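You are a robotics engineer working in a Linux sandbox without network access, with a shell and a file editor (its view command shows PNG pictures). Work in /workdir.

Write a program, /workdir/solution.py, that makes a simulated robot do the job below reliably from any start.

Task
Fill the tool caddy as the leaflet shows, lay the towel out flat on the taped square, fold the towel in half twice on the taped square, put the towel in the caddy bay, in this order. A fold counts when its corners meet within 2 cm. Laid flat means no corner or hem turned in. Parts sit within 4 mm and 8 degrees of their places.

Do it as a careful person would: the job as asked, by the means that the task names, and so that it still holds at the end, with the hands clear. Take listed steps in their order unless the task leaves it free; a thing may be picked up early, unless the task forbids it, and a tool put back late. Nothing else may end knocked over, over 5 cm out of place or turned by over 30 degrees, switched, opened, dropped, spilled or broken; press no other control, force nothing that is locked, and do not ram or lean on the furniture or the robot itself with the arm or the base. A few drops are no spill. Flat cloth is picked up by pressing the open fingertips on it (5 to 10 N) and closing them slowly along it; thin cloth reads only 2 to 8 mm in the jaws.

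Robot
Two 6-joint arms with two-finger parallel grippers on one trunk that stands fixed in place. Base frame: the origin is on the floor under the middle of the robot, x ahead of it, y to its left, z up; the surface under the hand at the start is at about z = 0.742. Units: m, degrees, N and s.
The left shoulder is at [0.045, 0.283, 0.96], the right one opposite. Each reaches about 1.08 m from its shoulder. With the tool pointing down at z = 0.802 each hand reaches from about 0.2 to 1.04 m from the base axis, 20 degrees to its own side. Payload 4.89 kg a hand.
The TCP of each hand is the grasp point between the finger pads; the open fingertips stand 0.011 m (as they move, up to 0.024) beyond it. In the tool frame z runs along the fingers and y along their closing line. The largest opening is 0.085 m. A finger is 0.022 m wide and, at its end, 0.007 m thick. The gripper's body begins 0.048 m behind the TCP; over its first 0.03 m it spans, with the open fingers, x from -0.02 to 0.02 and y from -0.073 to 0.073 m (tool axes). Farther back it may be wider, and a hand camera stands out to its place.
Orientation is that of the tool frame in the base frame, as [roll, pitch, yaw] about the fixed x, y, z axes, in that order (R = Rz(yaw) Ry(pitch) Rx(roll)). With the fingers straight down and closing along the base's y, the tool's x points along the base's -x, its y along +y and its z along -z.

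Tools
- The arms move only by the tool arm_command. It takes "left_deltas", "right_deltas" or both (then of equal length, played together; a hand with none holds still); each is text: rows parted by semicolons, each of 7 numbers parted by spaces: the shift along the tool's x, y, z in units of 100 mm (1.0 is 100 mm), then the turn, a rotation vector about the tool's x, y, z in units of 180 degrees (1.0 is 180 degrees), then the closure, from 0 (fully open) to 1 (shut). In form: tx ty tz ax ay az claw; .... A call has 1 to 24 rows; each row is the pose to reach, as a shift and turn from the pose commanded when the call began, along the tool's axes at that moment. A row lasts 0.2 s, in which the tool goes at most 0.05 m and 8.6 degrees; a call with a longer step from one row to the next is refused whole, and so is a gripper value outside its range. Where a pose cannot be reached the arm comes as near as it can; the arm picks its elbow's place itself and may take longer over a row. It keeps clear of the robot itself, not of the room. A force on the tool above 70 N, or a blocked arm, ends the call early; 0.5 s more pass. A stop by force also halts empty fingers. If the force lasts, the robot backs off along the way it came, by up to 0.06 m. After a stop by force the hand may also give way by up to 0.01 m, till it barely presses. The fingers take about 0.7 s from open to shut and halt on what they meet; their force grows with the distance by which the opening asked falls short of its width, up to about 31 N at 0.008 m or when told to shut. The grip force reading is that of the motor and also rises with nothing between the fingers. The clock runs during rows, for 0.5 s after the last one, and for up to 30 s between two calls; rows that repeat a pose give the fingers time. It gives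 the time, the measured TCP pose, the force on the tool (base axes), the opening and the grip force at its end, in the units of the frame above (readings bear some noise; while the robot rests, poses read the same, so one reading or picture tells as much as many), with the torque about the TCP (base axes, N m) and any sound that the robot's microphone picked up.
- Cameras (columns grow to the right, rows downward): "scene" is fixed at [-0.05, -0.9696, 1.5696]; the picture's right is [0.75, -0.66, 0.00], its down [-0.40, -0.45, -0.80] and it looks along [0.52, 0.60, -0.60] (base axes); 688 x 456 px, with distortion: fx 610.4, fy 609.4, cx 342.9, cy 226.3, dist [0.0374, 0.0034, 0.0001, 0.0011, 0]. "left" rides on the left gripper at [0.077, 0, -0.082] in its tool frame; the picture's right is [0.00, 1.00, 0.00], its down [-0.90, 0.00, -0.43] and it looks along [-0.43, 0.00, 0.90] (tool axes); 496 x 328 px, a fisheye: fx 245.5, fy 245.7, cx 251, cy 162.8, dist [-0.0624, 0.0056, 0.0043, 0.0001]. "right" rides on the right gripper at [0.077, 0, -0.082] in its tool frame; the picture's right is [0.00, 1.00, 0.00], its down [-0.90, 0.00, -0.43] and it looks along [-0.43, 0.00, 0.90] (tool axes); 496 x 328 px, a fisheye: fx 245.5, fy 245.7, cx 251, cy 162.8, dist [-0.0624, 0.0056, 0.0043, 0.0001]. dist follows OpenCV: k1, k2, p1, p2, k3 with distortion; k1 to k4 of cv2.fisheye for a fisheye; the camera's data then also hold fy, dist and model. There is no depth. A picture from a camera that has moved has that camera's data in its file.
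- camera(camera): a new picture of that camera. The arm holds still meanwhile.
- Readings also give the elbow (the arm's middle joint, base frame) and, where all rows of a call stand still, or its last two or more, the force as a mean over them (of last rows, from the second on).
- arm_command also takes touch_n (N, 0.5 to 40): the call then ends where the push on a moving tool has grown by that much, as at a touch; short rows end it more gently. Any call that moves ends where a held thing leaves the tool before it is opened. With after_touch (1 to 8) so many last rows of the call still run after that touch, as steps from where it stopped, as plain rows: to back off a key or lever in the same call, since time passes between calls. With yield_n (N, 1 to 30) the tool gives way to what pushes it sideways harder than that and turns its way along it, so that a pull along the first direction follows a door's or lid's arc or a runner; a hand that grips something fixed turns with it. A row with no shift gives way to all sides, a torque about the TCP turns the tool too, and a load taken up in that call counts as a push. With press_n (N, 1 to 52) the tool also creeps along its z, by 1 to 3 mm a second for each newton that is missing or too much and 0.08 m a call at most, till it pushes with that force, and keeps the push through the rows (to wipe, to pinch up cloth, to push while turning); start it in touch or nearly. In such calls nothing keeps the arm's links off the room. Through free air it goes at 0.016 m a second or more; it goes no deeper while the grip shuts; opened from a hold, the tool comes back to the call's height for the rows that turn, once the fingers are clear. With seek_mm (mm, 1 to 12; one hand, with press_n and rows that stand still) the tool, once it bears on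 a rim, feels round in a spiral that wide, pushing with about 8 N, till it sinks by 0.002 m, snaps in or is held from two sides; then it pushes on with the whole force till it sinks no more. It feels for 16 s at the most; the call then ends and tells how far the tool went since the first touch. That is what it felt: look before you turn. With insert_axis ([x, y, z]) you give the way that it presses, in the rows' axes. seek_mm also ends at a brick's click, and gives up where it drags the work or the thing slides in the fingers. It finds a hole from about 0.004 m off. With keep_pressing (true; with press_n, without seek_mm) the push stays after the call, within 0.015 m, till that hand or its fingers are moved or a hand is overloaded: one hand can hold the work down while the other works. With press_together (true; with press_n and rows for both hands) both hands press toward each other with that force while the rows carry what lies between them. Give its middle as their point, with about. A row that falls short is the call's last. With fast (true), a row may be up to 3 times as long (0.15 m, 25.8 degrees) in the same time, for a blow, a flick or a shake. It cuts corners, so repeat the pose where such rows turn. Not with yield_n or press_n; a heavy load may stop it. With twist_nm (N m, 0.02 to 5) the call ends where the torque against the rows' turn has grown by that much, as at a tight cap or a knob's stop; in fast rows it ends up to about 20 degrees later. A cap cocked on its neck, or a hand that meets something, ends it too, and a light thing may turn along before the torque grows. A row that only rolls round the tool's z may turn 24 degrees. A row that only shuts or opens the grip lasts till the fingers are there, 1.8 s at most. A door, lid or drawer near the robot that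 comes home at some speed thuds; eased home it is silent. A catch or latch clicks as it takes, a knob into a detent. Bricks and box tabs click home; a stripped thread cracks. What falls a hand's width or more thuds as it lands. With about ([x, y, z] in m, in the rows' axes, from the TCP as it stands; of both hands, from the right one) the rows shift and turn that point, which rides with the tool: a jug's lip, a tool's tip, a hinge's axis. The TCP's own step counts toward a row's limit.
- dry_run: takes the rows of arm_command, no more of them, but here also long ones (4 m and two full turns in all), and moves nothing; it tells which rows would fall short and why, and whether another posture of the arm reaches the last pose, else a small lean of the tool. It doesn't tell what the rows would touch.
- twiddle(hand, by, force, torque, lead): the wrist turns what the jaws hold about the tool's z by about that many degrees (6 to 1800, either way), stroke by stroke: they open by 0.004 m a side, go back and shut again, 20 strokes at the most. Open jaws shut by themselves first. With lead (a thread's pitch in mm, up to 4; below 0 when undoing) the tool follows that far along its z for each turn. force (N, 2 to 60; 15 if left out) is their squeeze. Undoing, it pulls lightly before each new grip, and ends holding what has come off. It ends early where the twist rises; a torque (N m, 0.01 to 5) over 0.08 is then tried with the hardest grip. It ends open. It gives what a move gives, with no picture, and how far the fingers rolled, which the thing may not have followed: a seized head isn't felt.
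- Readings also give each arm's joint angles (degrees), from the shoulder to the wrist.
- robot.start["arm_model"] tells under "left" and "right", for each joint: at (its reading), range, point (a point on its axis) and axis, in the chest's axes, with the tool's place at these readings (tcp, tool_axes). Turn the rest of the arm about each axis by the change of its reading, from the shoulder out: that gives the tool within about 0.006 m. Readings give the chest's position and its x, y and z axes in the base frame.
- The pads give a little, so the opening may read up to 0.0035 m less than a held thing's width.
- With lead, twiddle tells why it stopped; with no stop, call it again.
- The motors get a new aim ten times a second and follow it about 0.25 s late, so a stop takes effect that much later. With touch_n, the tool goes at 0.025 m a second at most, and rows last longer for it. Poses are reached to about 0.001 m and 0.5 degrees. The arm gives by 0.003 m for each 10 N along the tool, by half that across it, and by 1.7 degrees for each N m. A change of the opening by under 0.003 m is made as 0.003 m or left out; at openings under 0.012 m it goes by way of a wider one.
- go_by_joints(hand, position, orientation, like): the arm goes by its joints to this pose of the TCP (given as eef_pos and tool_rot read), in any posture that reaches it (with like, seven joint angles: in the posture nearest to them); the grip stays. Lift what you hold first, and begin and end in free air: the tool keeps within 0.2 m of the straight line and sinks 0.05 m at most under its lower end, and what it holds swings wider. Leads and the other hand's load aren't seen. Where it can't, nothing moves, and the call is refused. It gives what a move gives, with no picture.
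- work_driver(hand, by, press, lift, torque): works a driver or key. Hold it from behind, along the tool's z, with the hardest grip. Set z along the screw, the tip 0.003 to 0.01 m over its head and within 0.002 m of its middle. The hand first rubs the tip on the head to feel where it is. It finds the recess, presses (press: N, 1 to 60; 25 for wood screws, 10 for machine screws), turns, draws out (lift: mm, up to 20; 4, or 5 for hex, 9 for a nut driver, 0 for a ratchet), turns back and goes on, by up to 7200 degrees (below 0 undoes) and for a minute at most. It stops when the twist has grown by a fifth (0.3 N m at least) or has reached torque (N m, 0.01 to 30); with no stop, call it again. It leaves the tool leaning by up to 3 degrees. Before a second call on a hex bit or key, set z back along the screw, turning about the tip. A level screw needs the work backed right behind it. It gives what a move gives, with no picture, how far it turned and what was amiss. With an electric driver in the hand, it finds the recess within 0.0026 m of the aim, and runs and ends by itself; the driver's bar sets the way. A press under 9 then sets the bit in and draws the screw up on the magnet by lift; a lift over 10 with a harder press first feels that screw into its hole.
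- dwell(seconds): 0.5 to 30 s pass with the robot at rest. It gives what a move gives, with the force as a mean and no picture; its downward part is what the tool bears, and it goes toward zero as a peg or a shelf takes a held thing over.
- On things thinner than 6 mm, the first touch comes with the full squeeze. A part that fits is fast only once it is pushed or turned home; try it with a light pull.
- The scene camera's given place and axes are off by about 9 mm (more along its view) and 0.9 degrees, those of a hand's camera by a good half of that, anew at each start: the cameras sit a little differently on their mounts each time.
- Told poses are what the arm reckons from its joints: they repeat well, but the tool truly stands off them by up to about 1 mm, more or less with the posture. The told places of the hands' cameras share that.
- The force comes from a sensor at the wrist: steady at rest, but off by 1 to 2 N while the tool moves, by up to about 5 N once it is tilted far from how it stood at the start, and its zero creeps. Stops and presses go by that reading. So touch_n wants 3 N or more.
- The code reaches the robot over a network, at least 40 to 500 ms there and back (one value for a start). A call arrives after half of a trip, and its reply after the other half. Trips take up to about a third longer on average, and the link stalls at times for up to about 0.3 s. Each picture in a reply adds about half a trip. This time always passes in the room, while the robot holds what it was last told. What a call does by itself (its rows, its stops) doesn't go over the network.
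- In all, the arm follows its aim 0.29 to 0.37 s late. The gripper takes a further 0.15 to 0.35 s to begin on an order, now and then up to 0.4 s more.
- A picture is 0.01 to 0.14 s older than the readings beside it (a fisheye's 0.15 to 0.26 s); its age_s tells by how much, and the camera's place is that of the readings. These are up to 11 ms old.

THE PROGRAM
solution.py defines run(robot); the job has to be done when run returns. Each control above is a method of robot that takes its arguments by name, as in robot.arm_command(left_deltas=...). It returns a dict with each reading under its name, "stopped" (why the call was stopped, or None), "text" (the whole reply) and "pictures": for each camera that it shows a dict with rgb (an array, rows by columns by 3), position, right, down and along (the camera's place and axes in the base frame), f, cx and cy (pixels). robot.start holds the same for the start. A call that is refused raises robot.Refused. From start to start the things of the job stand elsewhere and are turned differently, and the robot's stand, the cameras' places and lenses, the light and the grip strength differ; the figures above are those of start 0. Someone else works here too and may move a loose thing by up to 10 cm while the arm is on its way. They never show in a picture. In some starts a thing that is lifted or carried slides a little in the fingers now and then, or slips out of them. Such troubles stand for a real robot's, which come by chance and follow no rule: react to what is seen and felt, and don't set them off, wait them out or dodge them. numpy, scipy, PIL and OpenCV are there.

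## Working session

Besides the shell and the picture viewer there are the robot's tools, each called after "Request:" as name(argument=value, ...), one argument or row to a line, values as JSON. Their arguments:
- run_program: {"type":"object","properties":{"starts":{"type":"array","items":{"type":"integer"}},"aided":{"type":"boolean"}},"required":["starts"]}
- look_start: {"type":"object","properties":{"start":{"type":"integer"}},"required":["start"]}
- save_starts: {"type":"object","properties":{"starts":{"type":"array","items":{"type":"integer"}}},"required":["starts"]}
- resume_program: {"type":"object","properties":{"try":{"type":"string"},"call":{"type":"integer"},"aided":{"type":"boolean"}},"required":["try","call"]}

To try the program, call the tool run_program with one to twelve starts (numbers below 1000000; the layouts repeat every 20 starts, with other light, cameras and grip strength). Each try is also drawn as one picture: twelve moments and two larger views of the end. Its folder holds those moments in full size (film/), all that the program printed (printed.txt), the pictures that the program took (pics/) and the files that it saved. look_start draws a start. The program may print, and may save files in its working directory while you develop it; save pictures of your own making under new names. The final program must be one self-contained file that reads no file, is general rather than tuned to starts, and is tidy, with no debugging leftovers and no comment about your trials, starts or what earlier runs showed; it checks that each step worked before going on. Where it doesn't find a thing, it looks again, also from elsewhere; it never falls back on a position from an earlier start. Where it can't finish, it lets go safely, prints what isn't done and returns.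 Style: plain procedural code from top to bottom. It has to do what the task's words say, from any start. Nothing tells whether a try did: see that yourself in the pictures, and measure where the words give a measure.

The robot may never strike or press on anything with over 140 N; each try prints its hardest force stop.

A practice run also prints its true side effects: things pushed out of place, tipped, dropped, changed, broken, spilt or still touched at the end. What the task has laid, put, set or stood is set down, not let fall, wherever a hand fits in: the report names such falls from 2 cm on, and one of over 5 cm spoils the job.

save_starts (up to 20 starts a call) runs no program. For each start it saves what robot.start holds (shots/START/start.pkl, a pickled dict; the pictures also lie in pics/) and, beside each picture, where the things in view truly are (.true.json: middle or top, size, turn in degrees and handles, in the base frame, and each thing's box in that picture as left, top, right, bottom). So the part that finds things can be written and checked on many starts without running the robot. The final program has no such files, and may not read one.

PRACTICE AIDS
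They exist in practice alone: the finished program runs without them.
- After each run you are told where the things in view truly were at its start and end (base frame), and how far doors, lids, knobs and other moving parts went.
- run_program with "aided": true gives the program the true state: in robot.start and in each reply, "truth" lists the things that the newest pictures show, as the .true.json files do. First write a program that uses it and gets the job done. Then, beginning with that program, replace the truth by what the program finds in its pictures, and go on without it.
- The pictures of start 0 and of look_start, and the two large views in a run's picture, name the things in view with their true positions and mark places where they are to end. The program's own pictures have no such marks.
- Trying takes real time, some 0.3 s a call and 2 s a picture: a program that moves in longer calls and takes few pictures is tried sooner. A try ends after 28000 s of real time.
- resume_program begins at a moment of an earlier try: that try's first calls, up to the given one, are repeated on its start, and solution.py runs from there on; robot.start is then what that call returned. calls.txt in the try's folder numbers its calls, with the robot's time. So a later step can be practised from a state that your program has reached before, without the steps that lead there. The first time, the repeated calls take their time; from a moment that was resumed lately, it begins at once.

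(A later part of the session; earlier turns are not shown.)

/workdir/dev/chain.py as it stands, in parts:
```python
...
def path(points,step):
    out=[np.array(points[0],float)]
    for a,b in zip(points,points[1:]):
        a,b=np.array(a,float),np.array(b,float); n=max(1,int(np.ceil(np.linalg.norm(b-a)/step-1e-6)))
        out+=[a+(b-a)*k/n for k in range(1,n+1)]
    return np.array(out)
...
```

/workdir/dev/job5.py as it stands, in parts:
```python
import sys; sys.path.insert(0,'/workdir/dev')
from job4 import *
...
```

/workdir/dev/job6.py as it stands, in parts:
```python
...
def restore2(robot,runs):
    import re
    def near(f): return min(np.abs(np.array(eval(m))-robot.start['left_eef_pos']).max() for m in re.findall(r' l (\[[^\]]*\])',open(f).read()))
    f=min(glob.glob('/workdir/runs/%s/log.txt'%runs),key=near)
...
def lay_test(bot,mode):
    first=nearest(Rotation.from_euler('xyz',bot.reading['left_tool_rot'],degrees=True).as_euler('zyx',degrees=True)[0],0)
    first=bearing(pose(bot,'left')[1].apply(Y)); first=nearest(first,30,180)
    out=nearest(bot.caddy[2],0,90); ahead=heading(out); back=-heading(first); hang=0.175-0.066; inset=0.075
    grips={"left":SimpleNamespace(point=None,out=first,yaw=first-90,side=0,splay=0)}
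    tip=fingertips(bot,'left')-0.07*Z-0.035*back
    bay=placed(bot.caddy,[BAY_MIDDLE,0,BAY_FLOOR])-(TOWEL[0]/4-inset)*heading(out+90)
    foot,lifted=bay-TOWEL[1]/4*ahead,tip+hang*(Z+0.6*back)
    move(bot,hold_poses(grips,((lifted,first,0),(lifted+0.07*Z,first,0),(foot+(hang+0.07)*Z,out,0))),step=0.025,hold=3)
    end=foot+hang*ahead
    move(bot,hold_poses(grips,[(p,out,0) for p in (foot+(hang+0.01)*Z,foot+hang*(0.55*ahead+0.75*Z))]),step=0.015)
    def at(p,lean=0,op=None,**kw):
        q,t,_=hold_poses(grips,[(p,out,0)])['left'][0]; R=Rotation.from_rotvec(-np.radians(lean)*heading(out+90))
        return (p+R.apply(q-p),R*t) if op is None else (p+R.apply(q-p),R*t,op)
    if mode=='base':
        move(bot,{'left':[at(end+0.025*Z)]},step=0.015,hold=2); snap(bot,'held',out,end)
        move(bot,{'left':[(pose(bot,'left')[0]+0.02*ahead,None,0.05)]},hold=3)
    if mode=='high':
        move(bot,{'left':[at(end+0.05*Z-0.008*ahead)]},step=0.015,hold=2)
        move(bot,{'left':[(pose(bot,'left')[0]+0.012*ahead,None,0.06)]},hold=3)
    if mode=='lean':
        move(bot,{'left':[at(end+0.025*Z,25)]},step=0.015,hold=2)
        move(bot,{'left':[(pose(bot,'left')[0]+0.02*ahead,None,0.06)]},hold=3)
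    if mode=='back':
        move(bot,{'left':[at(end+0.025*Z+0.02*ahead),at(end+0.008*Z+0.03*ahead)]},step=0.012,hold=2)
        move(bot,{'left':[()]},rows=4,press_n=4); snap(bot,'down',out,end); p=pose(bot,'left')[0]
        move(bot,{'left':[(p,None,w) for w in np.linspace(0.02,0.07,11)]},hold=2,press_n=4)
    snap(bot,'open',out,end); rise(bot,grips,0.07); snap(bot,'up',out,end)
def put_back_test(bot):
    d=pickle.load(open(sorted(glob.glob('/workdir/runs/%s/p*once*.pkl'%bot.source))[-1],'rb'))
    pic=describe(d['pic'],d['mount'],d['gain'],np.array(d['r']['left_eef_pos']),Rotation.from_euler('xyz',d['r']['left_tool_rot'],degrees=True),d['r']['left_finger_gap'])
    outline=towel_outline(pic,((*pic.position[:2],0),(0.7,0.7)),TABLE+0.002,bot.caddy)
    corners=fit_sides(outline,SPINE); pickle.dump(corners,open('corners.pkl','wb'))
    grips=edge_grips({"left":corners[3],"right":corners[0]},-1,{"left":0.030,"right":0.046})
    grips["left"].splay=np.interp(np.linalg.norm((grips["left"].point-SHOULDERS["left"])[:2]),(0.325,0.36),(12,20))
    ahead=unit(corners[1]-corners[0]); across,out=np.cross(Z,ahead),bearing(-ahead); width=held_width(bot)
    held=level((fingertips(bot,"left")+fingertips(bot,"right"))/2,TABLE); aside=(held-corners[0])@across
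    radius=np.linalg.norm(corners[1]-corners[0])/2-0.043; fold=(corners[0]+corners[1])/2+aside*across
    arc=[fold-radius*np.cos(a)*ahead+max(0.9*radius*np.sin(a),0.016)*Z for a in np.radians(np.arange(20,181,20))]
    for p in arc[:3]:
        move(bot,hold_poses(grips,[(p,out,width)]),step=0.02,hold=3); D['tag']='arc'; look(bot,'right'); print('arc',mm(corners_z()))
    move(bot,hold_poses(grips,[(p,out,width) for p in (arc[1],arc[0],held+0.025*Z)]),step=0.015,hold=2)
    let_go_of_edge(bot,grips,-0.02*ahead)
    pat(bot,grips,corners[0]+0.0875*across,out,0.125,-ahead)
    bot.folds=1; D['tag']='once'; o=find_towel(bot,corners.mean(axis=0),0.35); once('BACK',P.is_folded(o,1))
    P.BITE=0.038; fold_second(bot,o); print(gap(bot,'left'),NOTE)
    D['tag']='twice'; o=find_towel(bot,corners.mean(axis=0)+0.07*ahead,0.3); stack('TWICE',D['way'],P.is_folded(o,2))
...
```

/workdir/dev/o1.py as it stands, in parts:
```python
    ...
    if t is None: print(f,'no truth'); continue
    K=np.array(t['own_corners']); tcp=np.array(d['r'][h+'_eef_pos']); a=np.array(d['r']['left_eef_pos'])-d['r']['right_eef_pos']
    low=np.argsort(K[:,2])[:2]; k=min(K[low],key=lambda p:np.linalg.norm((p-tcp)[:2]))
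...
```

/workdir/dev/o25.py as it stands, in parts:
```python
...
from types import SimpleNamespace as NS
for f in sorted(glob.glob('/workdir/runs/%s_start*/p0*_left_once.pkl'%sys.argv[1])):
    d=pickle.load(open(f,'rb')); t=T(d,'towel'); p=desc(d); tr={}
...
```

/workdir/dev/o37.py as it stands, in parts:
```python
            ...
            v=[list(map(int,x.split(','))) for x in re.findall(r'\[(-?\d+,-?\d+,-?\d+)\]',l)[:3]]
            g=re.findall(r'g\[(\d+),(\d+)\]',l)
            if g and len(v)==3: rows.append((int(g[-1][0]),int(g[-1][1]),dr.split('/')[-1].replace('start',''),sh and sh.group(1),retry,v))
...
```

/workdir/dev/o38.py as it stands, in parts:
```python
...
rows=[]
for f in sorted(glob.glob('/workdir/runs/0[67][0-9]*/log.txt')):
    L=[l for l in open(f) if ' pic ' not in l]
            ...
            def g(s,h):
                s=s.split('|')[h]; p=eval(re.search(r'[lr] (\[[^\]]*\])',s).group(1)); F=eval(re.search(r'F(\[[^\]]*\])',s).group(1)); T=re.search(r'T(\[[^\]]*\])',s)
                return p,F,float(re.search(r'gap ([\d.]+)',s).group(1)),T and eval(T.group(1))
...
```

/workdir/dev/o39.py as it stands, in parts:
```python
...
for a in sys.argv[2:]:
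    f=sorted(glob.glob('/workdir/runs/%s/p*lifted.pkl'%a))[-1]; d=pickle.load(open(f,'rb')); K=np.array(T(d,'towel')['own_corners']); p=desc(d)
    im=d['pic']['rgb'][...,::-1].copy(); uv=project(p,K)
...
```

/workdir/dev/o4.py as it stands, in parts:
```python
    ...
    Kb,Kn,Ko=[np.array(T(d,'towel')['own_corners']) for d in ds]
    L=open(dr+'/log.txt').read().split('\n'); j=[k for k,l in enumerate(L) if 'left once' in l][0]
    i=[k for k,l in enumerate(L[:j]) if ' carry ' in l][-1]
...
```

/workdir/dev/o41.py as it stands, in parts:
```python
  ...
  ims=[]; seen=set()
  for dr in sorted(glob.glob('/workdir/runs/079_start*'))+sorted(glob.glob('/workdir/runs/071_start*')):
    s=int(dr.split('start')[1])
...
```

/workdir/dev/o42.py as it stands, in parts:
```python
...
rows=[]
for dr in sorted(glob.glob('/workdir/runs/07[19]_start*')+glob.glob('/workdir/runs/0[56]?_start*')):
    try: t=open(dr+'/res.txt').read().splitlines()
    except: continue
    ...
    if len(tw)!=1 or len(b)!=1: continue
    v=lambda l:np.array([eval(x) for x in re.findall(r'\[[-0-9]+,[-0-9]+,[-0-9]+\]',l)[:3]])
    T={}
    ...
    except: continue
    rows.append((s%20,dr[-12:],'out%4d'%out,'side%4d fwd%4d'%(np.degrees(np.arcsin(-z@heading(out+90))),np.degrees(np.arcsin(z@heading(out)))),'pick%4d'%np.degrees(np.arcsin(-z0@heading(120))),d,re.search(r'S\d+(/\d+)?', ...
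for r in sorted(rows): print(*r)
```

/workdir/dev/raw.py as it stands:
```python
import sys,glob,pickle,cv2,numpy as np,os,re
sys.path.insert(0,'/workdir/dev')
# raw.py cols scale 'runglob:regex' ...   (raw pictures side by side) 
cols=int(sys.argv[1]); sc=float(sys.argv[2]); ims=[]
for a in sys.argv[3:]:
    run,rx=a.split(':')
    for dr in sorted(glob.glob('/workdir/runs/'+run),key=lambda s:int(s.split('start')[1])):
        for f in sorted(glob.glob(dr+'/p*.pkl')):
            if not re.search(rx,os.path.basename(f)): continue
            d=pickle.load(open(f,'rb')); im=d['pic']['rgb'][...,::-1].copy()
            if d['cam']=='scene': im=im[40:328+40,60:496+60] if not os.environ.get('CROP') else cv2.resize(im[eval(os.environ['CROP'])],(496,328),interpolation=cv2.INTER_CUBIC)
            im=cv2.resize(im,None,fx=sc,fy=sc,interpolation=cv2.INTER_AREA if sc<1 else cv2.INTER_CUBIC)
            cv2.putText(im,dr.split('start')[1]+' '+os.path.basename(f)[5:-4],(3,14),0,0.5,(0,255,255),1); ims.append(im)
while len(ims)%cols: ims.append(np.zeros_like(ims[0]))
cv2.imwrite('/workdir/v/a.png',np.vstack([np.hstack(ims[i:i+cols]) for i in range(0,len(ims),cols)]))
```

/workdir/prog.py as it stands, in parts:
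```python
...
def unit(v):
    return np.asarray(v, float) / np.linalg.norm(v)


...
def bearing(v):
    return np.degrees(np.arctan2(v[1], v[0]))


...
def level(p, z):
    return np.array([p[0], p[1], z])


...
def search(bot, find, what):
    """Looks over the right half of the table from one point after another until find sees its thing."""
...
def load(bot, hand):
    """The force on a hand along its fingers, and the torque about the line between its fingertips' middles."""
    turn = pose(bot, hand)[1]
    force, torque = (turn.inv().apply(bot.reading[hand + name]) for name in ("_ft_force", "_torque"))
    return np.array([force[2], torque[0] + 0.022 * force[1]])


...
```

View /workdir/v/a.png

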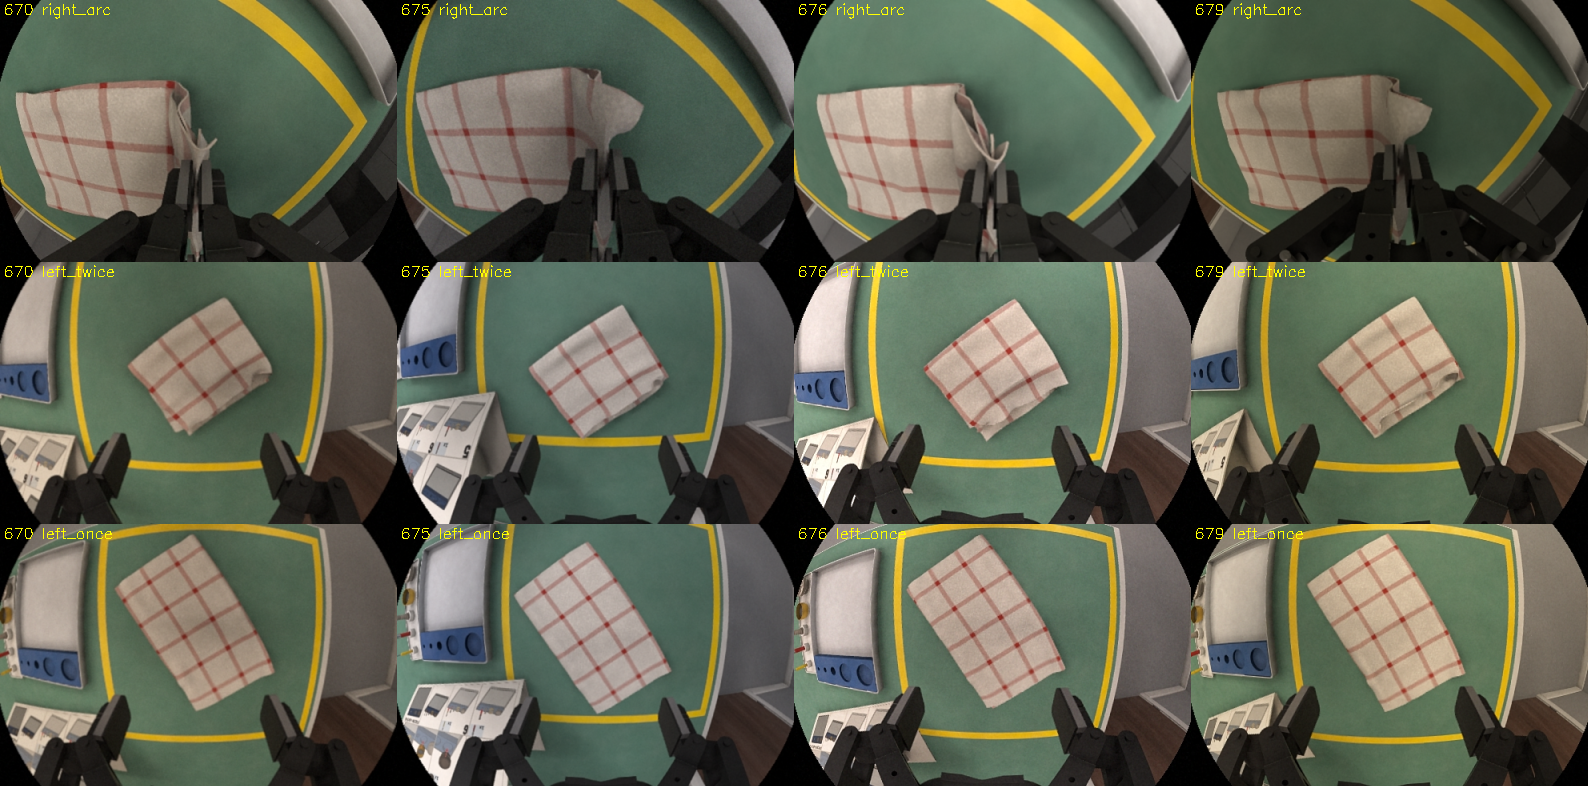

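```bash
cd /workdir; cat > dev/o43.py <<'EOF'
import sys,glob,re,pickle; sys.path.insert(0,'/workdir'); sys.path.insert(0,'/workdir/dev')
from prog import *
def mm(v): return np.round(1000*np.array(v)).astype(int).tolist()
def K(d): 
    t=[t for t in d['truth'] if t['name']=='towel'][0]
    return np.array([t[k] for k in t if 'corner' in k][0])
rows=[]
for dr in sorted(glob.glob('/workdir/runs/079_start*')+glob.glob('/workdir/runs/088_start*')+glob.glob('/workdir/runs/095_start*')):
  try:
    fs=sorted(glob.glob(dr+'/p*.pkl')); i=[k for k,f in enumerate(fs) if 'left_once' in f][0]
    s=pickle.load(open(fs[i-1],'rb')); o=pickle.load(open(fs[i],'rb')); s1=pickle.load(open(fs[i-3],'rb'))
    A,B,A1=K(s),K(o),K(s1); order=np.argsort(A[:,2]); low=order[:2]; up=order[2:]
    low=low[np.argsort(A[low,0])]; up=up[np.argsort(A[up,0])]
    lat=unit(level(A[low[1]]-A[low[0]],0)); u=np.cross(lat,Z)
    L=open(dr+'/log.txt').read().splitlines(); j=[k for k,l in enumerate(L) if 'left once' in l][0]
    c=[l for l in L[:j] if ' carry ' in l][-1]; l,r=[np.array(eval(m)) for m in re.findall(r' [lr] (\[[^\]]*\])',c)]
    fr=lambda v:mm([v@u,v@lat])
    g=[x for x in open(dr+'/res.txt') if 'TWICE' in x or 'share' in x][0]; g=re.findall(r'g\[(\d+),(\d+)\]',g)[0]
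    mid=(l+r)/2; hem=A[low].mean(0)
    hl,hr=np.array(s['r']['left_eef_pos']),np.array(s['r']['right_eef_pos'])
    rows.append((int(((B[up[0]]-B[low[0]])@lat)*1000),dr[-12:],'g',g[1],'yaw %.1f'%(bearing(lat)),'hand-hem',fr(mid-hem),'%.1f'%(bearing(r-l)-bearing(lat)),'moved',fr(B[low[0]]-A[low[0]]),fr(B[low[1]]-A[low[1]]),
      'held',mm([(A[up[0]]-hl)@lat,(A[up[1]]-hr)@lat]),'top',fr(B[up[0]]-A[low[0]]),fr(B[up[1]]-A[low[1]]),'w',mm(np.linalg.norm(r-l))))
  except Exception as e: print(dr,repr(e))
for r in sorted(rows): print(*r)
EOF
python3 dev/o43.py; grep -n "radius" dev/prog_071.py runs/079_start540/prog_used.py
```

```text
-15 088_start659 g 63 yaw 29.9 hand-hem [-42, 0] -177.4 moved [26, 3] [5, 5] held [-254, 264] top [-150, -12] [-171, -6] w 222
-11 079_start551 g 67 yaw 30.7 hand-hem [-44, 1] -178.0 moved [17, -1] [-3, 2] held [-256, 263] top [-160, -12] [-177, -5] w 222
-9 088_start657 g 32 yaw 31.1 hand-hem [-43, 3] -178.1 moved [11, -1] [-4, 0] held [-262, 251] top [-165, -10] [-167, -4] w 217
-9 095_start662 g 44 yaw 31.6 hand-hem [-43, 2] -177.6 moved [21, 1] [6, 2] held [-257, 264] top [-157, -8] [-169, -3] w 224
-8 079_start540 g 24 yaw 30.0 hand-hem [-43, 2] -177.0 moved [15, 0] [4, 0] held [-251, 255] top [-160, -8] [-171, -5] w 211
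-8 095_start672 g 32 yaw 31.4 hand-hem [-41, 2] -177.4 moved [18, -1] [13, -3] held [-259, 265] top [-160, -9] [-160, -2] w 226
-7 079_start543 g 59 yaw 31.0 hand-hem [-45, 3] -176.9 moved [13, -1] [2, -1] held [-259, 261] top [-165, -8] [-171, -2] w 224
-7 088_start642 g 65 yaw -59.3 hand-hem [-145, 39] -84.8 moved [2, 2] [-1, 2] held [-55, 137] top [-293, -6] [-296, -7] w 226
-7 095_start676 g 36 yaw 31.7 hand-hem [-44, 3] -177.1 moved [13, -1] [7, -7] held [-258, 260] top [-164, -9] [-165, -3] w 223
-6 079_start549 g 61 yaw 30.4 hand-hem [-43, 1] -177.2 moved [13, -1] [5, 2] held [-257, 262] top [-163, -7] [-171, -1] w 224
-5 079_start544 g 68 yaw 31.1 hand-hem [-45, 3] -176.8 moved [8, 0] [1, -1] held [-257, 263] top [-169, -5] [-177, 2] w 226
-5 088_start643 g 60 yaw 31.0 hand-hem [-42, 2] -177.1 moved [11, -1] [2, 2] held [-259, 263] top [-167, -6] [-171, 0] w 225
-4 079_start547 g 44 yaw 31.2 hand-hem [-43, 1] -177.8 moved [9, 0] [7, -1] held [-256, 261] top [-169, -4] [-165, 4] w 222
-3 079_start548 g 53 yaw 30.6 hand-hem [-43, 3] -177.4 moved [7, 0] [2, 2] held [-258, 260] top [-169, -3] [-173, 1] w 224
-3 088_start648 g 56 yaw 30.3 hand-hem [-42, 2] -177.0 moved [4, 0] [1, 0] held [-258, 263] top [-171, -4] [-177, 2] w 226
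-2 079_start546 g 31 yaw 30.9 hand-hem [-45, 0] -177.4 moved [4, 0] [2, 1] held [-255, 255] top [-173, -3] [-173, 2] w 214
-2 088_start644 g 58 yaw 30.4 hand-hem [-43, 2] -177.9 moved [4, 0] [1, 1] held [-258, 262] top [-173, -3] [-178, 5] w 224
-2 088_start652 g 59 yaw 31.2 hand-hem [-44, 3] -177.5 moved [7, -1] [3, 4] held [-260, 262] top [-171, -3] [-174, 6] w 227
-2 095_start663 g 53 yaw 30.4 hand-hem [-44, 1] -177.7 moved [4, 0] [1, -1] held [-258, 264] top [-174, -2] [-178, 5] w 223
-1 079_start545 g 53 yaw 30.8 hand-hem [-45, 1] -177.2 moved [5, -1] [3, 1] held [-258, 261] top [-171, -3] [-173, 4] w 223
-1 095_start665 g 60 yaw 30.8 hand-hem [-43, 0] -177.0 moved [5, -1] [4, 0] held [-257, 260] top [-172, -2] [-170, 4] w 222
0 079_start541 g 71 yaw 29.1 hand-hem [-43, 2] -177.3 moved [2, 0] [5, -1] held [-258, 259] top [-176, -1] [-169, 5] w 220
0 088_start653 g 57 yaw 31.4 hand-hem [-45, 3] -177.8 moved [4, 0] [1, 0] held [-258, 259] top [-174, -1] [-171, 6] w 221
0 088_start655 g 64 yaw 30.4 hand-hem [-41, 2] -177.2 moved [2, 0] [-3, 4] held [-261, 260] top [-174, -1] [-173, 6] w 225
0 095_start673 g 59 yaw 31.0 hand-hem [-44, 3] -177.3 moved [4, 0] [2, 3] held [-258, 260] top [-173, 0] [-175, 5] w 223
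0 095_start677 g 24 yaw 31.9 hand-hem [-44, 1] -177.6 moved [5, -5] [7, -2] held [-262, 250] top [-169, -5] [-165, 2] w 216
0 095_start678 g 64 yaw 30.3 hand-hem [-43, 1] -177.5 moved [3, 1] [3, 1] held [-258, 256] top [-174, 1] [-167, 7] w 220
1 088_start647 g 65 yaw 30.1 hand-hem [-42, -1] -178.6 moved [7, 0] [9, 5] held [-254, 264] top [-169, 1] [-166, 6] w 223
2 095_start679 g 59 yaw -61.4 hand-hem [145, 53] -84.7 moved [-1, 15] [-2, 10] held [-37, 151] top [296, 17] [290, 16] w 224
8 095_start670 g 32 yaw -61.1 hand-hem [144, 53] -84.2 moved [1, 10] [0, 4] held [-43, 152] top [299, 18] [289, 17] w 225
16 088_start650 g 41 yaw -61.0 hand-hem [144, 52] -84.0 moved [6, 15] [-3, 7] held [-40, 151] top [303, 31] [286, 28] w 222
21 095_start675 g 69 yaw -60.4 hand-hem [145, 51] -85.4 moved [9, 6] [-3, 3] held [-44, 152] top [306, 27] [292, 24] w 223
80 095_start674 g 52 yaw 61.9 hand-hem [41, -27] -208.0 moved [17, -11] [-1, -14] held [-193, 147] top [-141, 70] [151, -95] w 222
88 079_start542 g 72 yaw 61.4 hand-hem [41, -25] -208.8 moved [6, -4] [6, -6] held [-193, 142] top [-148, 85] [154, -98] w 226
92 079_start550 g 49 yaw 62.6 hand-hem [45, -30] -210.8 moved [3, -1] [12, -7] held [-191, 136] top [-148, 92] [159, -109] w 226
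106 088_start640 g 64 yaw -2.8 hand-hem [50, 35] -143.9 moved [38, 11] [6, 3] held [-141, 198] top [181, 117] [-139, -100] w 221
dev/prog_071.py:43:# In the leaflet's order. stand: x on the tray; hole, bore, floor: y, radius and bottom of its hole;
dev/prog_071.py:333:def circle(radius, z, count=48):
dev/prog_071.py:335:    return normals * radius + z * Z, normals
dev/prog_071.py:1252:    radius = np.linalg.norm(corners[1] - corners[0]) / 2 - 0.010 - (BITE + bite) / 2
dev/prog_071.py:1254:    arc = [(fold - radius * np.cos(a) * ahead + max(0.9 * radius * np.sin(a), 0.016) * Z, out, width)
runs/079_start540/prog_used.py:43:# In the leaflet's order. stand: x on the tray; hole, bore, floor: y, radius and bottom of its hole;
runs/079_start540/prog_used.py:333:def circle(radius, z, count=48):
runs/079_start540/prog_used.py:335:    return normals * radius + z * Z, normals
runs/079_start540/prog_used.py:1271:    radius = np.linalg.norm(corners[1] - corners[0]) / 2 - 0.013 - (BITE + bite) / 2
runs/079_start540/prog_used.py:1273:    arc = [(fold - radius * np.cos(a) * ahead + max(0.9 * radius * np.sin(a), 0.016) * Z, out, width)
```

```bash
cd /workdir; grep -n "^def corners" -A6 dev/*.py | head -24; python3 - <<'EOF'
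import pickle,glob
fs=sorted(glob.glob('/workdir/runs/095_start676/p*.pkl'))
for f in fs[22:25]:
    d=pickle.load(open(f,'rb')); print(f[-30:],[t for t in d['truth'] if t['name']=='towel'],d['r']['left_eef_pos'],d['r']['right_eef_pos'])
EOF
```

```text
dev/job4.py:60:def corners(): return _t2.corners()[D.get('order',[0,1,2,3])]
dev/job4.py-61-def flat(bot,fill=False,pre=False):
dev/job4.py-62-    lay_spies(); spies(pre); prepare(bot,fill); o=P.lay_flat(bot)
dev/job4.py-63-    K=corners(); q=fit_sides(o); D['order']=[int(np.linalg.norm(K-c,axis=1).argmin()) for c in q[[0,3,2,1]]]
dev/job4.py-64-    if D['order']!=[0,1,2,3]: res('order',D['order'])
dev/job4.py-65-    return o
dev/job4.py-66-def more_spies():
--
dev/job6.py:34:def corners_z(): return corners()[[1,2,3,0],2]-TABLE
dev/job6.py-35-def restore2(robot,runs):
dev/job6.py-36-    import re
dev/job6.py-37-    def near(f): return min(np.abs(np.array(eval(m))-robot.start['left_eef_pos']).max() for m in re.findall(r' l (\[[^\]]*\])',open(f).read()))
dev/job6.py-38-    f=min(glob.glob('/workdir/runs/%s/log.txt'%runs),key=near)
dev/job6.py-39-    dr=os.path.dirname(f); bot=begin(robot); bot.reading=robot.start
dev/job6.py-40-    for g in sorted(glob.glob(dr+'/p*.pkl')):
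--
dev/lib0.py:84:def corners():
dev/lib0.py-85-    return np.array(truth('towel')['own_corners'])
dev/lib0.py-86-
dev/lib0.py-87-X=np.array([1.0,0,0]); Y=np.array([0,1.0,0])
dev/lib0.py-88-def stretch(h,p,R):
dev/lib0.py-89-    side=1 if h=='left' else -1
dev/lib0.py-90-    z=R.apply(Z); w=np.array(p)-0.242*z-[0.06,0.42*side,0.96]
--
676/p023_left_sight_corner.pkl [{'name': 'towel', 'centre': [0.559, 0.157, 0.775], 'corners': [[0.395, 0.148, 0.751], [0.499, -0.026, 0.744], [0.747, 0.127, 0.743], [0.658, 0.282, 0.744]], 'top_z': 0.876, 'own_corners': [[0.499, -0.026, 0.744], [0.747, 0.127, 0.743], [0.669, 0.243, 0.862], [0.422, 0.097, 0.863]], 'lies_open': 0.55}] [0.6422, 0.239, 0.8864] [0.4504, 0.1253, 0.8858]
76/p024_right_sight_corner.pkl [{'name': 'towel', 'centre': [0.559, 0.157, 0.775], 'corners': [[0.395, 0.148, 0.751], [0.499, -0.026, 0.744], [0.747, 0.127, 0.743], [0.659, 0.282, 0.744]], 'top_z': 0.876, 'own_corners': [[0.499, -0.026, 0.744], [0.747, 0.127, 0.743], [0.669, 0.243, 0.862], [0.422, 0.097, 0.863]], 'lies_open': 0.55}] [0.6422, 0.239, 0.8864] [0.4504, 0.1253, 0.8858]
95_start676/p025_left_once.pkl [{'name': 'towel', 'centre': [0.579, 0.116, 0.744], 'corners': [[0.405, 0.109, 0.743], [0.505, -0.038, 0.743], [0.745, 0.117, 0.743], [0.658, 0.266, 0.744]], 'top_z': 0.758, 'own_corners': [[0.505, -0.038, 0.743], [0.747, 0.128, 0.743], [0.745, 0.117, 0.743], [0.499, -0.034, 0.744]], 'lies_open': 0.51}] [0.6058, 0.128, 0.995] [0.4016, -0.4198, 1.0215]
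```

```bash
cd /workdir; sed -i "s/return np.array(\[t\[k\] for k in t if 'corner' in k\]\[0\])/return np.array(t['own_corners'])/; s/bearing(r-l)-bearing(lat)/bearing(l-r)-bearing(lat)/; s/mm(\[(A\[up\[0\]\]-hl)@lat,(A\[up\[1\]\]-hr)@lat\])/mm([(A[up[0]]-hr)@lat,(A[up[1]]-hl)@lat]),'z',mm(A[up,2]-hl[2]),'lowz',mm(A[low,2]-TABLE)/" dev/o43.py; python3 dev/o43.py
```

```text
-4 095_start677 g 24 yaw 31.9 hand-hem [-44, 1] 2.4 moved [8, 0] [0, 1] held [-37, 33] z [-6, -24] lowz [1, 1] top [5, -5] [7, -2] w 216
-3 095_start676 g 36 yaw 31.7 hand-hem [-44, 3] 2.9 moved [13, -1] [-1, 1] held [-39, 25] z [-23, -24] lowz [2, 1] top [7, -4] [7, -7] w 223
-2 088_start657 g 32 yaw 31.1 hand-hem [-43, 3] 1.9 moved [11, -1] [-4, 0] held [-33, 34] z [-3, -24] lowz [1, 1] top [-1, -3] [-20, -9] w 217
-2 095_start672 g 32 yaw 31.4 hand-hem [-41, 2] 2.6 moved [18, -1] [1, 2] held [-36, 30] z [-22, -24] lowz [1, 1] top [15, -3] [13, -3] w 226
-1 079_start547 g 44 yaw 31.2 hand-hem [-43, 1] 2.2 moved [9, 0] [2, 1] held [-36, 31] z [-25, -24] lowz [1, 6] top [5, -2] [7, -1] w 222
0 079_start543 g 59 yaw 31.0 hand-hem [-45, 3] 3.1 moved [13, -1] [0, 0] held [-36, 27] z [-22, -24] lowz [1, 1] top [8, -2] [2, -1] w 224
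0 088_start650 g 41 yaw 31.4 hand-hem [-43, 2] 3.5 moved [15, 2] [0, 4] held [-35, 32] z [-23, -28] lowz [6, 1] top [13, 2] [7, 3] w 222
0 088_start653 g 57 yaw 31.4 hand-hem [-45, 3] 2.2 moved [4, 0] [1, 0] held [-35, 28] z [-24, -24] lowz [1, 1] top [-6, 0] [3, -2] w 221
0 095_start678 g 64 yaw 30.3 hand-hem [-43, 1] 2.5 moved [3, 1] [2, 1] held [-32, 31] z [-9, -26] lowz [1, 1] top [-2, 1] [3, 1] w 220
1 079_start541 g 71 yaw 29.1 hand-hem [-43, 2] 2.7 moved [2, 0] [1, 2] held [-34, 33] z [-12, -25] lowz [1, 1] top [-2, 1] [5, -1] w 220
1 079_start544 g 68 yaw 31.1 hand-hem [-45, 3] 3.2 moved [8, 0] [1, -1] held [-34, 31] z [-24, -25] lowz [1, 1] top [4, 1] [0, 1] w 226
1 079_start545 g 53 yaw 30.8 hand-hem [-45, 1] 2.8 moved [5, -1] [1, 2] held [-35, 28] z [-22, -26] lowz [1, 1] top [-3, 1] [3, 1] w 223
1 079_start550 g 49 yaw 29.8 hand-hem [-41, 2] 1.9 moved [3, 1] [3, 1] held [-34, 26] z [-20, -26] lowz [6, 8] top [-1, 2] [-4, 3] w 226
1 088_start640 g 64 yaw 30.1 hand-hem [-35, 2] 3.2 moved [24, -1] [7, 0] held [-36, 31] z [-24, -24] lowz [14, 13] top [19, 1] [6, -2] w 221
1 088_start643 g 60 yaw 31.0 hand-hem [-42, 2] 2.9 moved [11, -1] [1, -1] held [-33, 30] z [-24, -23] lowz [1, 1] top [10, 1] [2, 2] w 225
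1 088_start648 g 56 yaw 30.3 hand-hem [-42, 2] 3.0 moved [4, 0] [1, 0] held [-32, 31] z [-23, -25] lowz [2, 2] top [-2, 1] [-1, 2] w 226
1 095_start670 g 32 yaw 31.4 hand-hem [-42, 3] 3.2 moved [4, 0] [1, 2] held [-33, 30] z [-21, -24] lowz [6, 1] top [-6, 1] [4, 0] w 225
1 095_start674 g 52 yaw 31.6 hand-hem [-38, 1] 2.3 moved [21, -1] [4, 0] held [-35, 33] z [-20, -25] lowz [7, 11] top [17, 0] [7, -3] w 222
2 079_start548 g 53 yaw 30.6 hand-hem [-43, 3] 2.6 moved [7, 0] [1, 0] held [-35, 32] z [-24, -25] lowz [1, 2] top [6, 3] [2, 2] w 224
2 088_start652 g 59 yaw 31.2 hand-hem [-44, 3] 2.5 moved [7, -1] [2, 1] held [-34, 27] z [-24, -24] lowz [1, 1] top [2, 2] [3, 4] w 227
2 095_start675 g 69 yaw 31.0 hand-hem [-42, 2] 3.2 moved [17, 0] [2, -1] held [-34, 34] z [-20, -25] lowz [3, 1] top [16, 3] [3, 3] w 223
3 079_start549 g 61 yaw 30.4 hand-hem [-43, 1] 2.8 moved [13, -1] [2, 0] held [-34, 30] z [-24, -25] lowz [1, 1] top [13, 3] [5, 2] w 224
3 079_start551 g 67 yaw 30.7 hand-hem [-44, 1] 2.0 moved [17, -1] [-1, 1] held [-32, 34] z [-20, -26] lowz [1, 1] top [15, 3] [-3, 2] w 222
3 088_start659 g 63 yaw 29.9 hand-hem [-42, 0] 2.6 moved [26, 3] [1, 3] held [-28, 34] z [-16, -26] lowz [4, 1] top [24, 7] [5, 5] w 222
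3 095_start663 g 53 yaw 30.4 hand-hem [-44, 1] 2.3 moved [4, 0] [1, -1] held [-29, 33] z [-24, -26] lowz [1, 1] top [0, 4] [-4, 5] w 223
3 095_start665 g 60 yaw 30.8 hand-hem [-43, 0] 3.0 moved [5, -1] [2, 1] held [-33, 32] z [-18, -25] lowz [1, 1] top [2, 3] [4, 0] w 222
3 095_start673 g 59 yaw 31.0 hand-hem [-44, 3] 2.7 moved [4, 0] [1, 0] held [-36, 29] z [-26, -25] lowz [1, 1] top [0, 4] [2, 3] w 223
3 095_start679 g 59 yaw 30.7 hand-hem [-41, 1] 3.1 moved [5, -1] [5, 1] held [-32, 32] z [-17, -24] lowz [5, 1] top [6, 2] [10, 2] w 224
4 088_start642 g 65 yaw 32.9 hand-hem [-44, 0] 3.0 moved [2, 1] [4, 2] held [-17, 32] z [-28, -26] lowz [1, 1] top [-11, 6] [1, -3] w 226
4 088_start644 g 58 yaw 30.4 hand-hem [-43, 2] 2.1 moved [4, 0] [1, 1] held [-29, 30] z [-21, -24] lowz [1, 1] top [-2, 5] [-4, 3] w 224
5 079_start542 g 72 yaw 30.7 hand-hem [-41, 4] 1.9 moved [7, 0] [2, 2] held [-23, 28] z [-8, -24] lowz [1, 8] top [-1, 5] [6, 2] w 226
5 088_start647 g 65 yaw 30.1 hand-hem [-42, -1] 1.4 moved [7, 0] [6, 0] held [-27, 36] z [-23, -27] lowz [1, 6] top [9, 5] [9, 5] w 223
5 088_start655 g 64 yaw 30.4 hand-hem [-41, 2] 2.8 moved [2, 0] [0, 0] held [-29, 32] z [-18, -25] lowz [2, 1] top [1, 5] [-3, 4] w 225
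6 079_start546 g 31 yaw 30.9 hand-hem [-45, 0] 2.6 moved [4, 0] [1, -1] held [-34, 38] z [-14, -24] lowz [1, 1] top [2, 6] [2, 1] w 214
6 095_start662 g 44 yaw 31.6 hand-hem [-43, 2] 2.4 moved [21, 1] [2, 1] held [-19, 32] z [8, -25] lowz [1, 1] top [19, 7] [6, 2] w 224
7 079_start540 g 24 yaw 30.0 hand-hem [-43, 2] 3.0 moved [15, 0] [2, 0] held [-32, 31] z [-23, -2] lowz [5, 1] top [18, 8] [4, 0] w 211
```

```bash
cd /workdir; cat > dev/o44.py <<'EOF'
import sys,glob,re,pickle; sys.path.insert(0,'/workdir'); sys.path.insert(0,'/workdir/dev')
from prog import *
def mm(v): return np.round(1000*np.array(v)).astype(int).tolist()
def K(d): return np.array([t for t in d['truth'] if t['name']=='towel'][0]['own_corners'])
rows=[]
for dr in sorted(glob.glob('/workdir/runs/07[19]_start*')+glob.glob('/workdir/runs/095_start*')):
  try:
    fs=sorted(glob.glob(dr+'/p*lifted.pkl')); 
    if len(fs)!=1: continue
    d=pickle.load(open(fs[0],'rb')); t=open(dr+'/res.txt').read().splitlines(); tw=[l for l in t if 'TWICE' in l][0]; b=[l for l in t if 'BAY' in l][0]
    k0=K(pickle.load(open(sorted(glob.glob(dr+'/p*twice.pkl'))[-1],'rb'))); o=np.argsort(k0[:,2])
    r=d['r']; R=Rotation.from_euler('xyz',r['left_tool_rot'],degrees=True); tip=np.array(r['left_eef_pos'])+0.024*R.apply(Z); lat=R.apply(X); u=np.cross(lat,Z)
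    v=lambda l:np.array([eval(x) for x in re.findall(r'\[[-0-9]+,[-0-9]+,[-0-9]+\]',l)[:3]])
    ch=np.linalg.norm((v(b)-v(tw))[:,:2],axis=1).max()
    rows.append((int(ch),dr[-12:],'g%d'%(1e4*r['left_finger_gap']),*[mm([(k-tip)@u,(k-tip)@lat,(k-tip)[2]]) for k in K(d)[o]],re.search(r'S\d+(/\d+)?',tw)[0],re.search(r'S\d+(/\d+)?',b)[0]))
  except Exception as e: print(dr,repr(e))
for r in sorted(rows): print(*r)
EOF
python3 dev/o44.py; python3 dev/raw.py 4 0.8 '095_start67[2359]:left_lifted' '095_start67[2359]:left_bay'
```

```text
3 095_start663 g56 [32, -53, 1] [31, -44, 1] [20, -50, 35] [-23, -67, 40] S6/12 S9/12
4 095_start662 g47 [28, -38, 15] [29, -44, 20] [25, -62, 34] [-18, -63, 42] S9/13 S8/15
6 071_start432 g55 [38, -49, -11] [42, -41, -1] [43, -47, 0] [4, -77, 33] S8/13 S10/11
6 079_start550 g61 [29, -45, 15] [29, -32, 23] [25, -47, 37] [-20, -68, 42] S11/13 S19/21
7 079_start547 g76 [27, -42, 2] [34, -53, 8] [0, -73, 40] [33, -51, 14] S9/13 S12/15
7 079_start548 g53 [33, -57, 2] [36, -57, 3] [-13, -67, 40] [34, -56, 20] S12/13 S7/8
7 095_start675 g47 [22, -45, 11] [27, -48, 11] [28, -60, 28] [-14, -74, 40] S7/13 S11/13
8 071_start409 g65 [36, -24, 3] [28, -45, 7] [31, -50, 13] [30, -54, 26] S10/13 S14/16
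8 071_start421 g43 [34, -50, 3] [36, -53, 17] [5, -52, 50] [0, -67, 48] S10/12 S13/13
8 071_start460 g52 [42, -36, -6] [38, -25, -5] [48, -39, 1] [23, -73, 31] S8/11 S14/14
8 095_start678 g72 [23, -54, 11] [15, -65, 18] [25, -60, 32] [-31, -65, 33] S15/19 S12/15
9 079_start549 g47 [28, -42, 10] [34, -40, 13] [35, -58, 18] [3, -73, 37] S8/15 S13/14
9 079_start551 g53 [26, -47, 0] [25, -47, 5] [17, -53, 37] [-15, -67, 43] S9/13 S15/20
10 079_start541 g60 [29, -53, 9] [32, -54, 9] [8, -50, 41] [-14, -71, 43] S7/12 S7/11
10 095_start670 g60 [33, -54, -2] [20, -68, 16] [3, -54, 42] [-14, -55, 40] S25/27 S27/28
11 079_start540 g59 [33, -48, 0] [38, -49, -2] [34, -56, 18] [-10, -68, 43] S12/15 S11/12
12 071_start419 g61 [32, -54, -1] [39, -53, -1] [39, -54, 13] [3, -73, 40] S7/11 S13/14
12 071_start522 g64 [14, -48, -3] [36, -46, 9] [34, -53, 10] [-14, -46, 42] S30/33 S31/31
12 071_start527 g59 [38, -45, -2] [40, -43, 0] [37, -53, 19] [0, -72, 39] S10/13 S19/19
12 079_start542 g64 [32, -43, 3] [32, -46, 8] [-3, -52, 43] [-12, -72, 40] S5/12 S15/17
13 071_start405 g53 [30, -39, -2] [28, -30, 5] [41, -40, 8] [40, -42, 12] S11/16 S20/20
13 079_start544 g47 [28, -52, 5] [28, -59, 5] [39, -49, 1] [-7, -73, 43] S18/19 S13/14
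13 079_start546 g65 [38, -43, -4] [42, -38, -4] [2, -74, 38] [40, -48, 16] S17/20 S13/15
14 095_start679 g47 [37, -41, -1] [42, -39, 1] [39, -51, 8] [-6, -77, 35] S8/14 S12/12
15 095_start665 g60 [37, -55, -5] [43, -51, -3] [39, -53, 15] [-8, -73, 43] S10/13 S17/18
15 095_start677 g72 [26, -46, 9] [23, -66, 16] [-2, -59, 37] [40, -50, 27] S29/31 S28/28
17 071_start430 g53 [30, -53, 7] [29, -44, 10] [17, -49, 38] [-5, -62, 46] S12/14 S22/22
18 095_start676 g88 [28, -61, 7] [25, -70, 8] [44, -42, 17] [26, -62, 32] S33/35 S33/33
21 071_start502 g57 [20, -52, -10] [36, -44, 1] [43, -53, -5] [30, -64, 34] S33/35 S33/33
21 071_start546 g47 [39, -40, -4] [32, -40, 7] [37, -57, 14] [-10, -75, 38] S12/17 S19/19
23 079_start543 g65 [26, -52, 14] [26, -57, 17] [23, -59, 27] [-30, -63, 37] S7/13 S25/25
58 095_start673 g77 [34, -60, -8] [36, -54, -3] [33, -58, 15] [25, -62, 30] S8/14 S57/57
158 095_start672 g112 [32, -44, 3] [32, -57, 16] [18, -55, 43] [14, -56, 32] S16/18 S160/160
```

View /workdir/v/a.png

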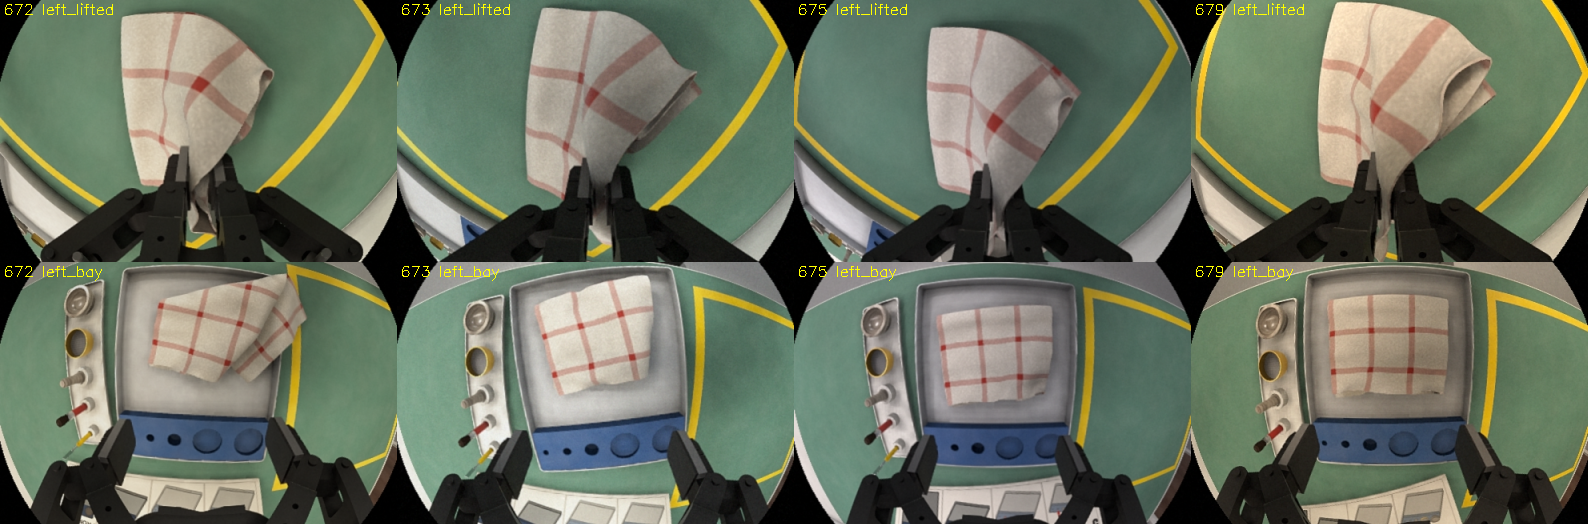

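```bash
cd /workdir; for s in 672 673 675; do echo == $s; awk '/left lifted/{f=1} f' runs/095_start$s/log.txt | head -12 | sed 's/| r \[.*g[0-9]* //' | cut -c1-400; done; grep -n "left lifted" -B8 runs/095_start673/log.txt | sed 's/| r \[.*g[0-9]* //' | cut -c1-250
```

```text
== 672
160   pic 40 left lifted
161  335.1 1571 carry              l [0.3498,-0.1333,0.9248] F[0.2,0.1,0.4] gap 0.0108 g18  ['stops so far: 1, the hardest at 70 N']
162  336.2 1579 carry              l [0.3498,-0.1332,0.9248] F[0.2,-0.1,0.2] gap 0.0108 g18  ['stops so far: 1, the hardest at 70 N']
163  338.7 1594 carry              l [0.3989,-0.1367,0.8333] F[0.2,-0.5,0.7] gap 0.0108 g18  ['stops so far: 1, the hardest at 70 N']
164  340.6 1604 carry              l [0.4309,-0.1389,0.8129] F[0.7,-0.1,0.6] gap 0.0108 g18  ['stops so far: 1, the hardest at 70 N']
165  342.3 1614 let_go_of_edge     l [0.4513,-0.1398,0.8129] F[-0.3,-0.4,0.1] gap 0.0496 g0  ['stops so far: 1, the hardest at 70 N']
166  343.6 1617 let_go_of_edge     l [0.4511,-0.1399,0.8355] F[0.5,0.0,0.1] gap 0.0496 g0  ['stops so far: 1, the hardest at 70 N']
167   pic 41 left prepat
##   pre16 [3,-3,6] [-17,-156,8] [-20,-159,12] S160/160 g[116] share0.00 z[72]
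168  346.1 1623 pat                l [0.4855,-0.1978,0.82] F[0.0,0.1,0.4] gap 0.0000 g14  ['stops so far: 1, the hardest at 70 N']
169  348.5 1626 pat                l [0.4896,-0.1985,0.7806] F[0.8,0.0,0.6] gap 0.0000 g14  ['stops so far: 1, the hardest at 70 N']
170  350.6 1631 pat                l [0.4927,-0.1986,0.77] F[-1.5,2.7,8.9] T[0.02,0.12,0.02] R[-179.8,0.1,86.0] gap 0.0000 g10 {'press_n': 7} ['stops so far: 1, the hardest at 70 N']
== 673
117   pic 31 left lifted
118  229.7 1074 carry              l [0.3673,-0.2992,0.9252] F[0.2,1.2,-0.9] gap 0.0073 g34  
119  231.0 1080 carry              l [0.3674,-0.2991,0.9254] F[0.1,0.7,-0.4] gap 0.0073 g35  
120  233.7 1099 carry              l [0.4139,-0.293,0.8335] F[-0.7,0.5,-0.4] gap 0.0073 g35  
121  235.5 1112 carry              l [0.4465,-0.2886,0.8121] F[-0.4,0.5,-0.6] gap 0.0073 g34  
122  237.2 1121 let_go_of_edge     l [0.466,-0.2856,0.8122] F[-0.5,0.2,-0.5] gap 0.0499 g0  
123  238.2 1123 let_go_of_edge     l [0.4661,-0.2858,0.8361] F[0.1,0.6,-0.7] gap 0.0499 g0  
124   pic 32 left prepat
##   pre16 [1,-58,5] [9,-50,5] [13,-49,6] S57/57 g[79] share0.00 z[61]
125  240.6 1128 pat                l [0.5117,-0.336,0.8194] F[-0.6,0.7,0.0] gap 0.0000 g30  
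126  242.6 1131 pat                l [0.5147,-0.336,0.7807] F[-0.2,0.4,0.3] gap 0.0000 g30  
127  244.7 1137 pat                l [0.5175,-0.3359,0.7699] F[-2.1,2.4,8.1] T[0.05,0.01,0.02] R[179.9,0.0,97.1] gap 0.0000 g29 {'press_n': 7} 
== 675
121   pic 33 left lifted
122  238.2 1179 carry              l [0.3738,-0.0864,0.9248] F[-0.2,1.0,-0.3] gap 0.0048 g27  
123  239.3 1190 carry              l [0.3738,-0.0864,0.9247] F[0.1,0.7,-0.1] gap 0.0048 g26  
124  241.8 1216 carry              l [0.4215,-0.0866,0.8336] F[-0.6,0.5,0.2] gap 0.0048 g27  
125  243.7 1235 carry              l [0.4543,-0.0858,0.8118] F[0.0,-0.1,0.2] gap 0.0048 g27  
126  245.4 1249 let_go_of_edge     l [0.4749,-0.0863,0.8119] F[-0.4,0.7,0.1] gap 0.0504 g0  
127  246.5 1252 let_go_of_edge     l [0.4745,-0.086,0.8359] F[0.0,0.5,-0.3] gap 0.0504 g0  
128   pic 34 left prepat
##   pre16 [9,-3,7] [6,-10,9] [4,-9,14] S11/13 g[52] share0.00 z[80]
129  248.9 1259 pat                l [0.5136,-0.1412,0.8193] F[-0.3,0.1,0.0] gap 0.0000 g20  
130  251.0 1270 pat                l [0.5162,-0.141,0.7808] F[-0.3,0.0,-0.2] gap 0.0000 g20  
131  253.1 1291 pat                l [0.5195,-0.1422,0.7741] F[-1.8,0.9,6.4] T[0.05,-0.03,0.01] R[-179.8,0.0,90.1] gap 0.0000 g20 {'press_n': 7} 
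108-108   pic 29 left follow_caddy
109-109  205.8  897 hover              l [0.4954,-0.2771,0.9462] F[-0.2,0.5,-0.5] gap 0.0851 g0  
110-110  209.9  905 hover              l [0.6984,0.1417,0.8068] F[0.0,0.2,0.3] gap 0.0759 g0  
111-111   pic 30 left still_there
112-112  212.4  916 touch_down         l [0.699,0.1411,0.7596] F[0.2,0.7,0.1] gap 0.0759 g0  
113-113  214.3  931 pinch              l [0.6993,0.141,0.7575] F[-2.1,3.1,9.5] T[-0.08,0.08,0.04] R[-177.9,0.0,124.8] gap 0.0772 g3 {'press_n': 9} 
114-114  219.6  983 pinch              l [0.673,0.1219,0.7687] F[1.7,2.1,7.7] T[-0.05,0.13,0.03] R[-174.3,0.0,124.8] gap 0.0079 g37 {'press_n': 9} 
115-116  223.8 1022 carry              l [0.6408,0.1012,0.8347] F[0.2,0.8,-0.8] gap 0.0077 g35  
116:117   pic 31 left lifted
```

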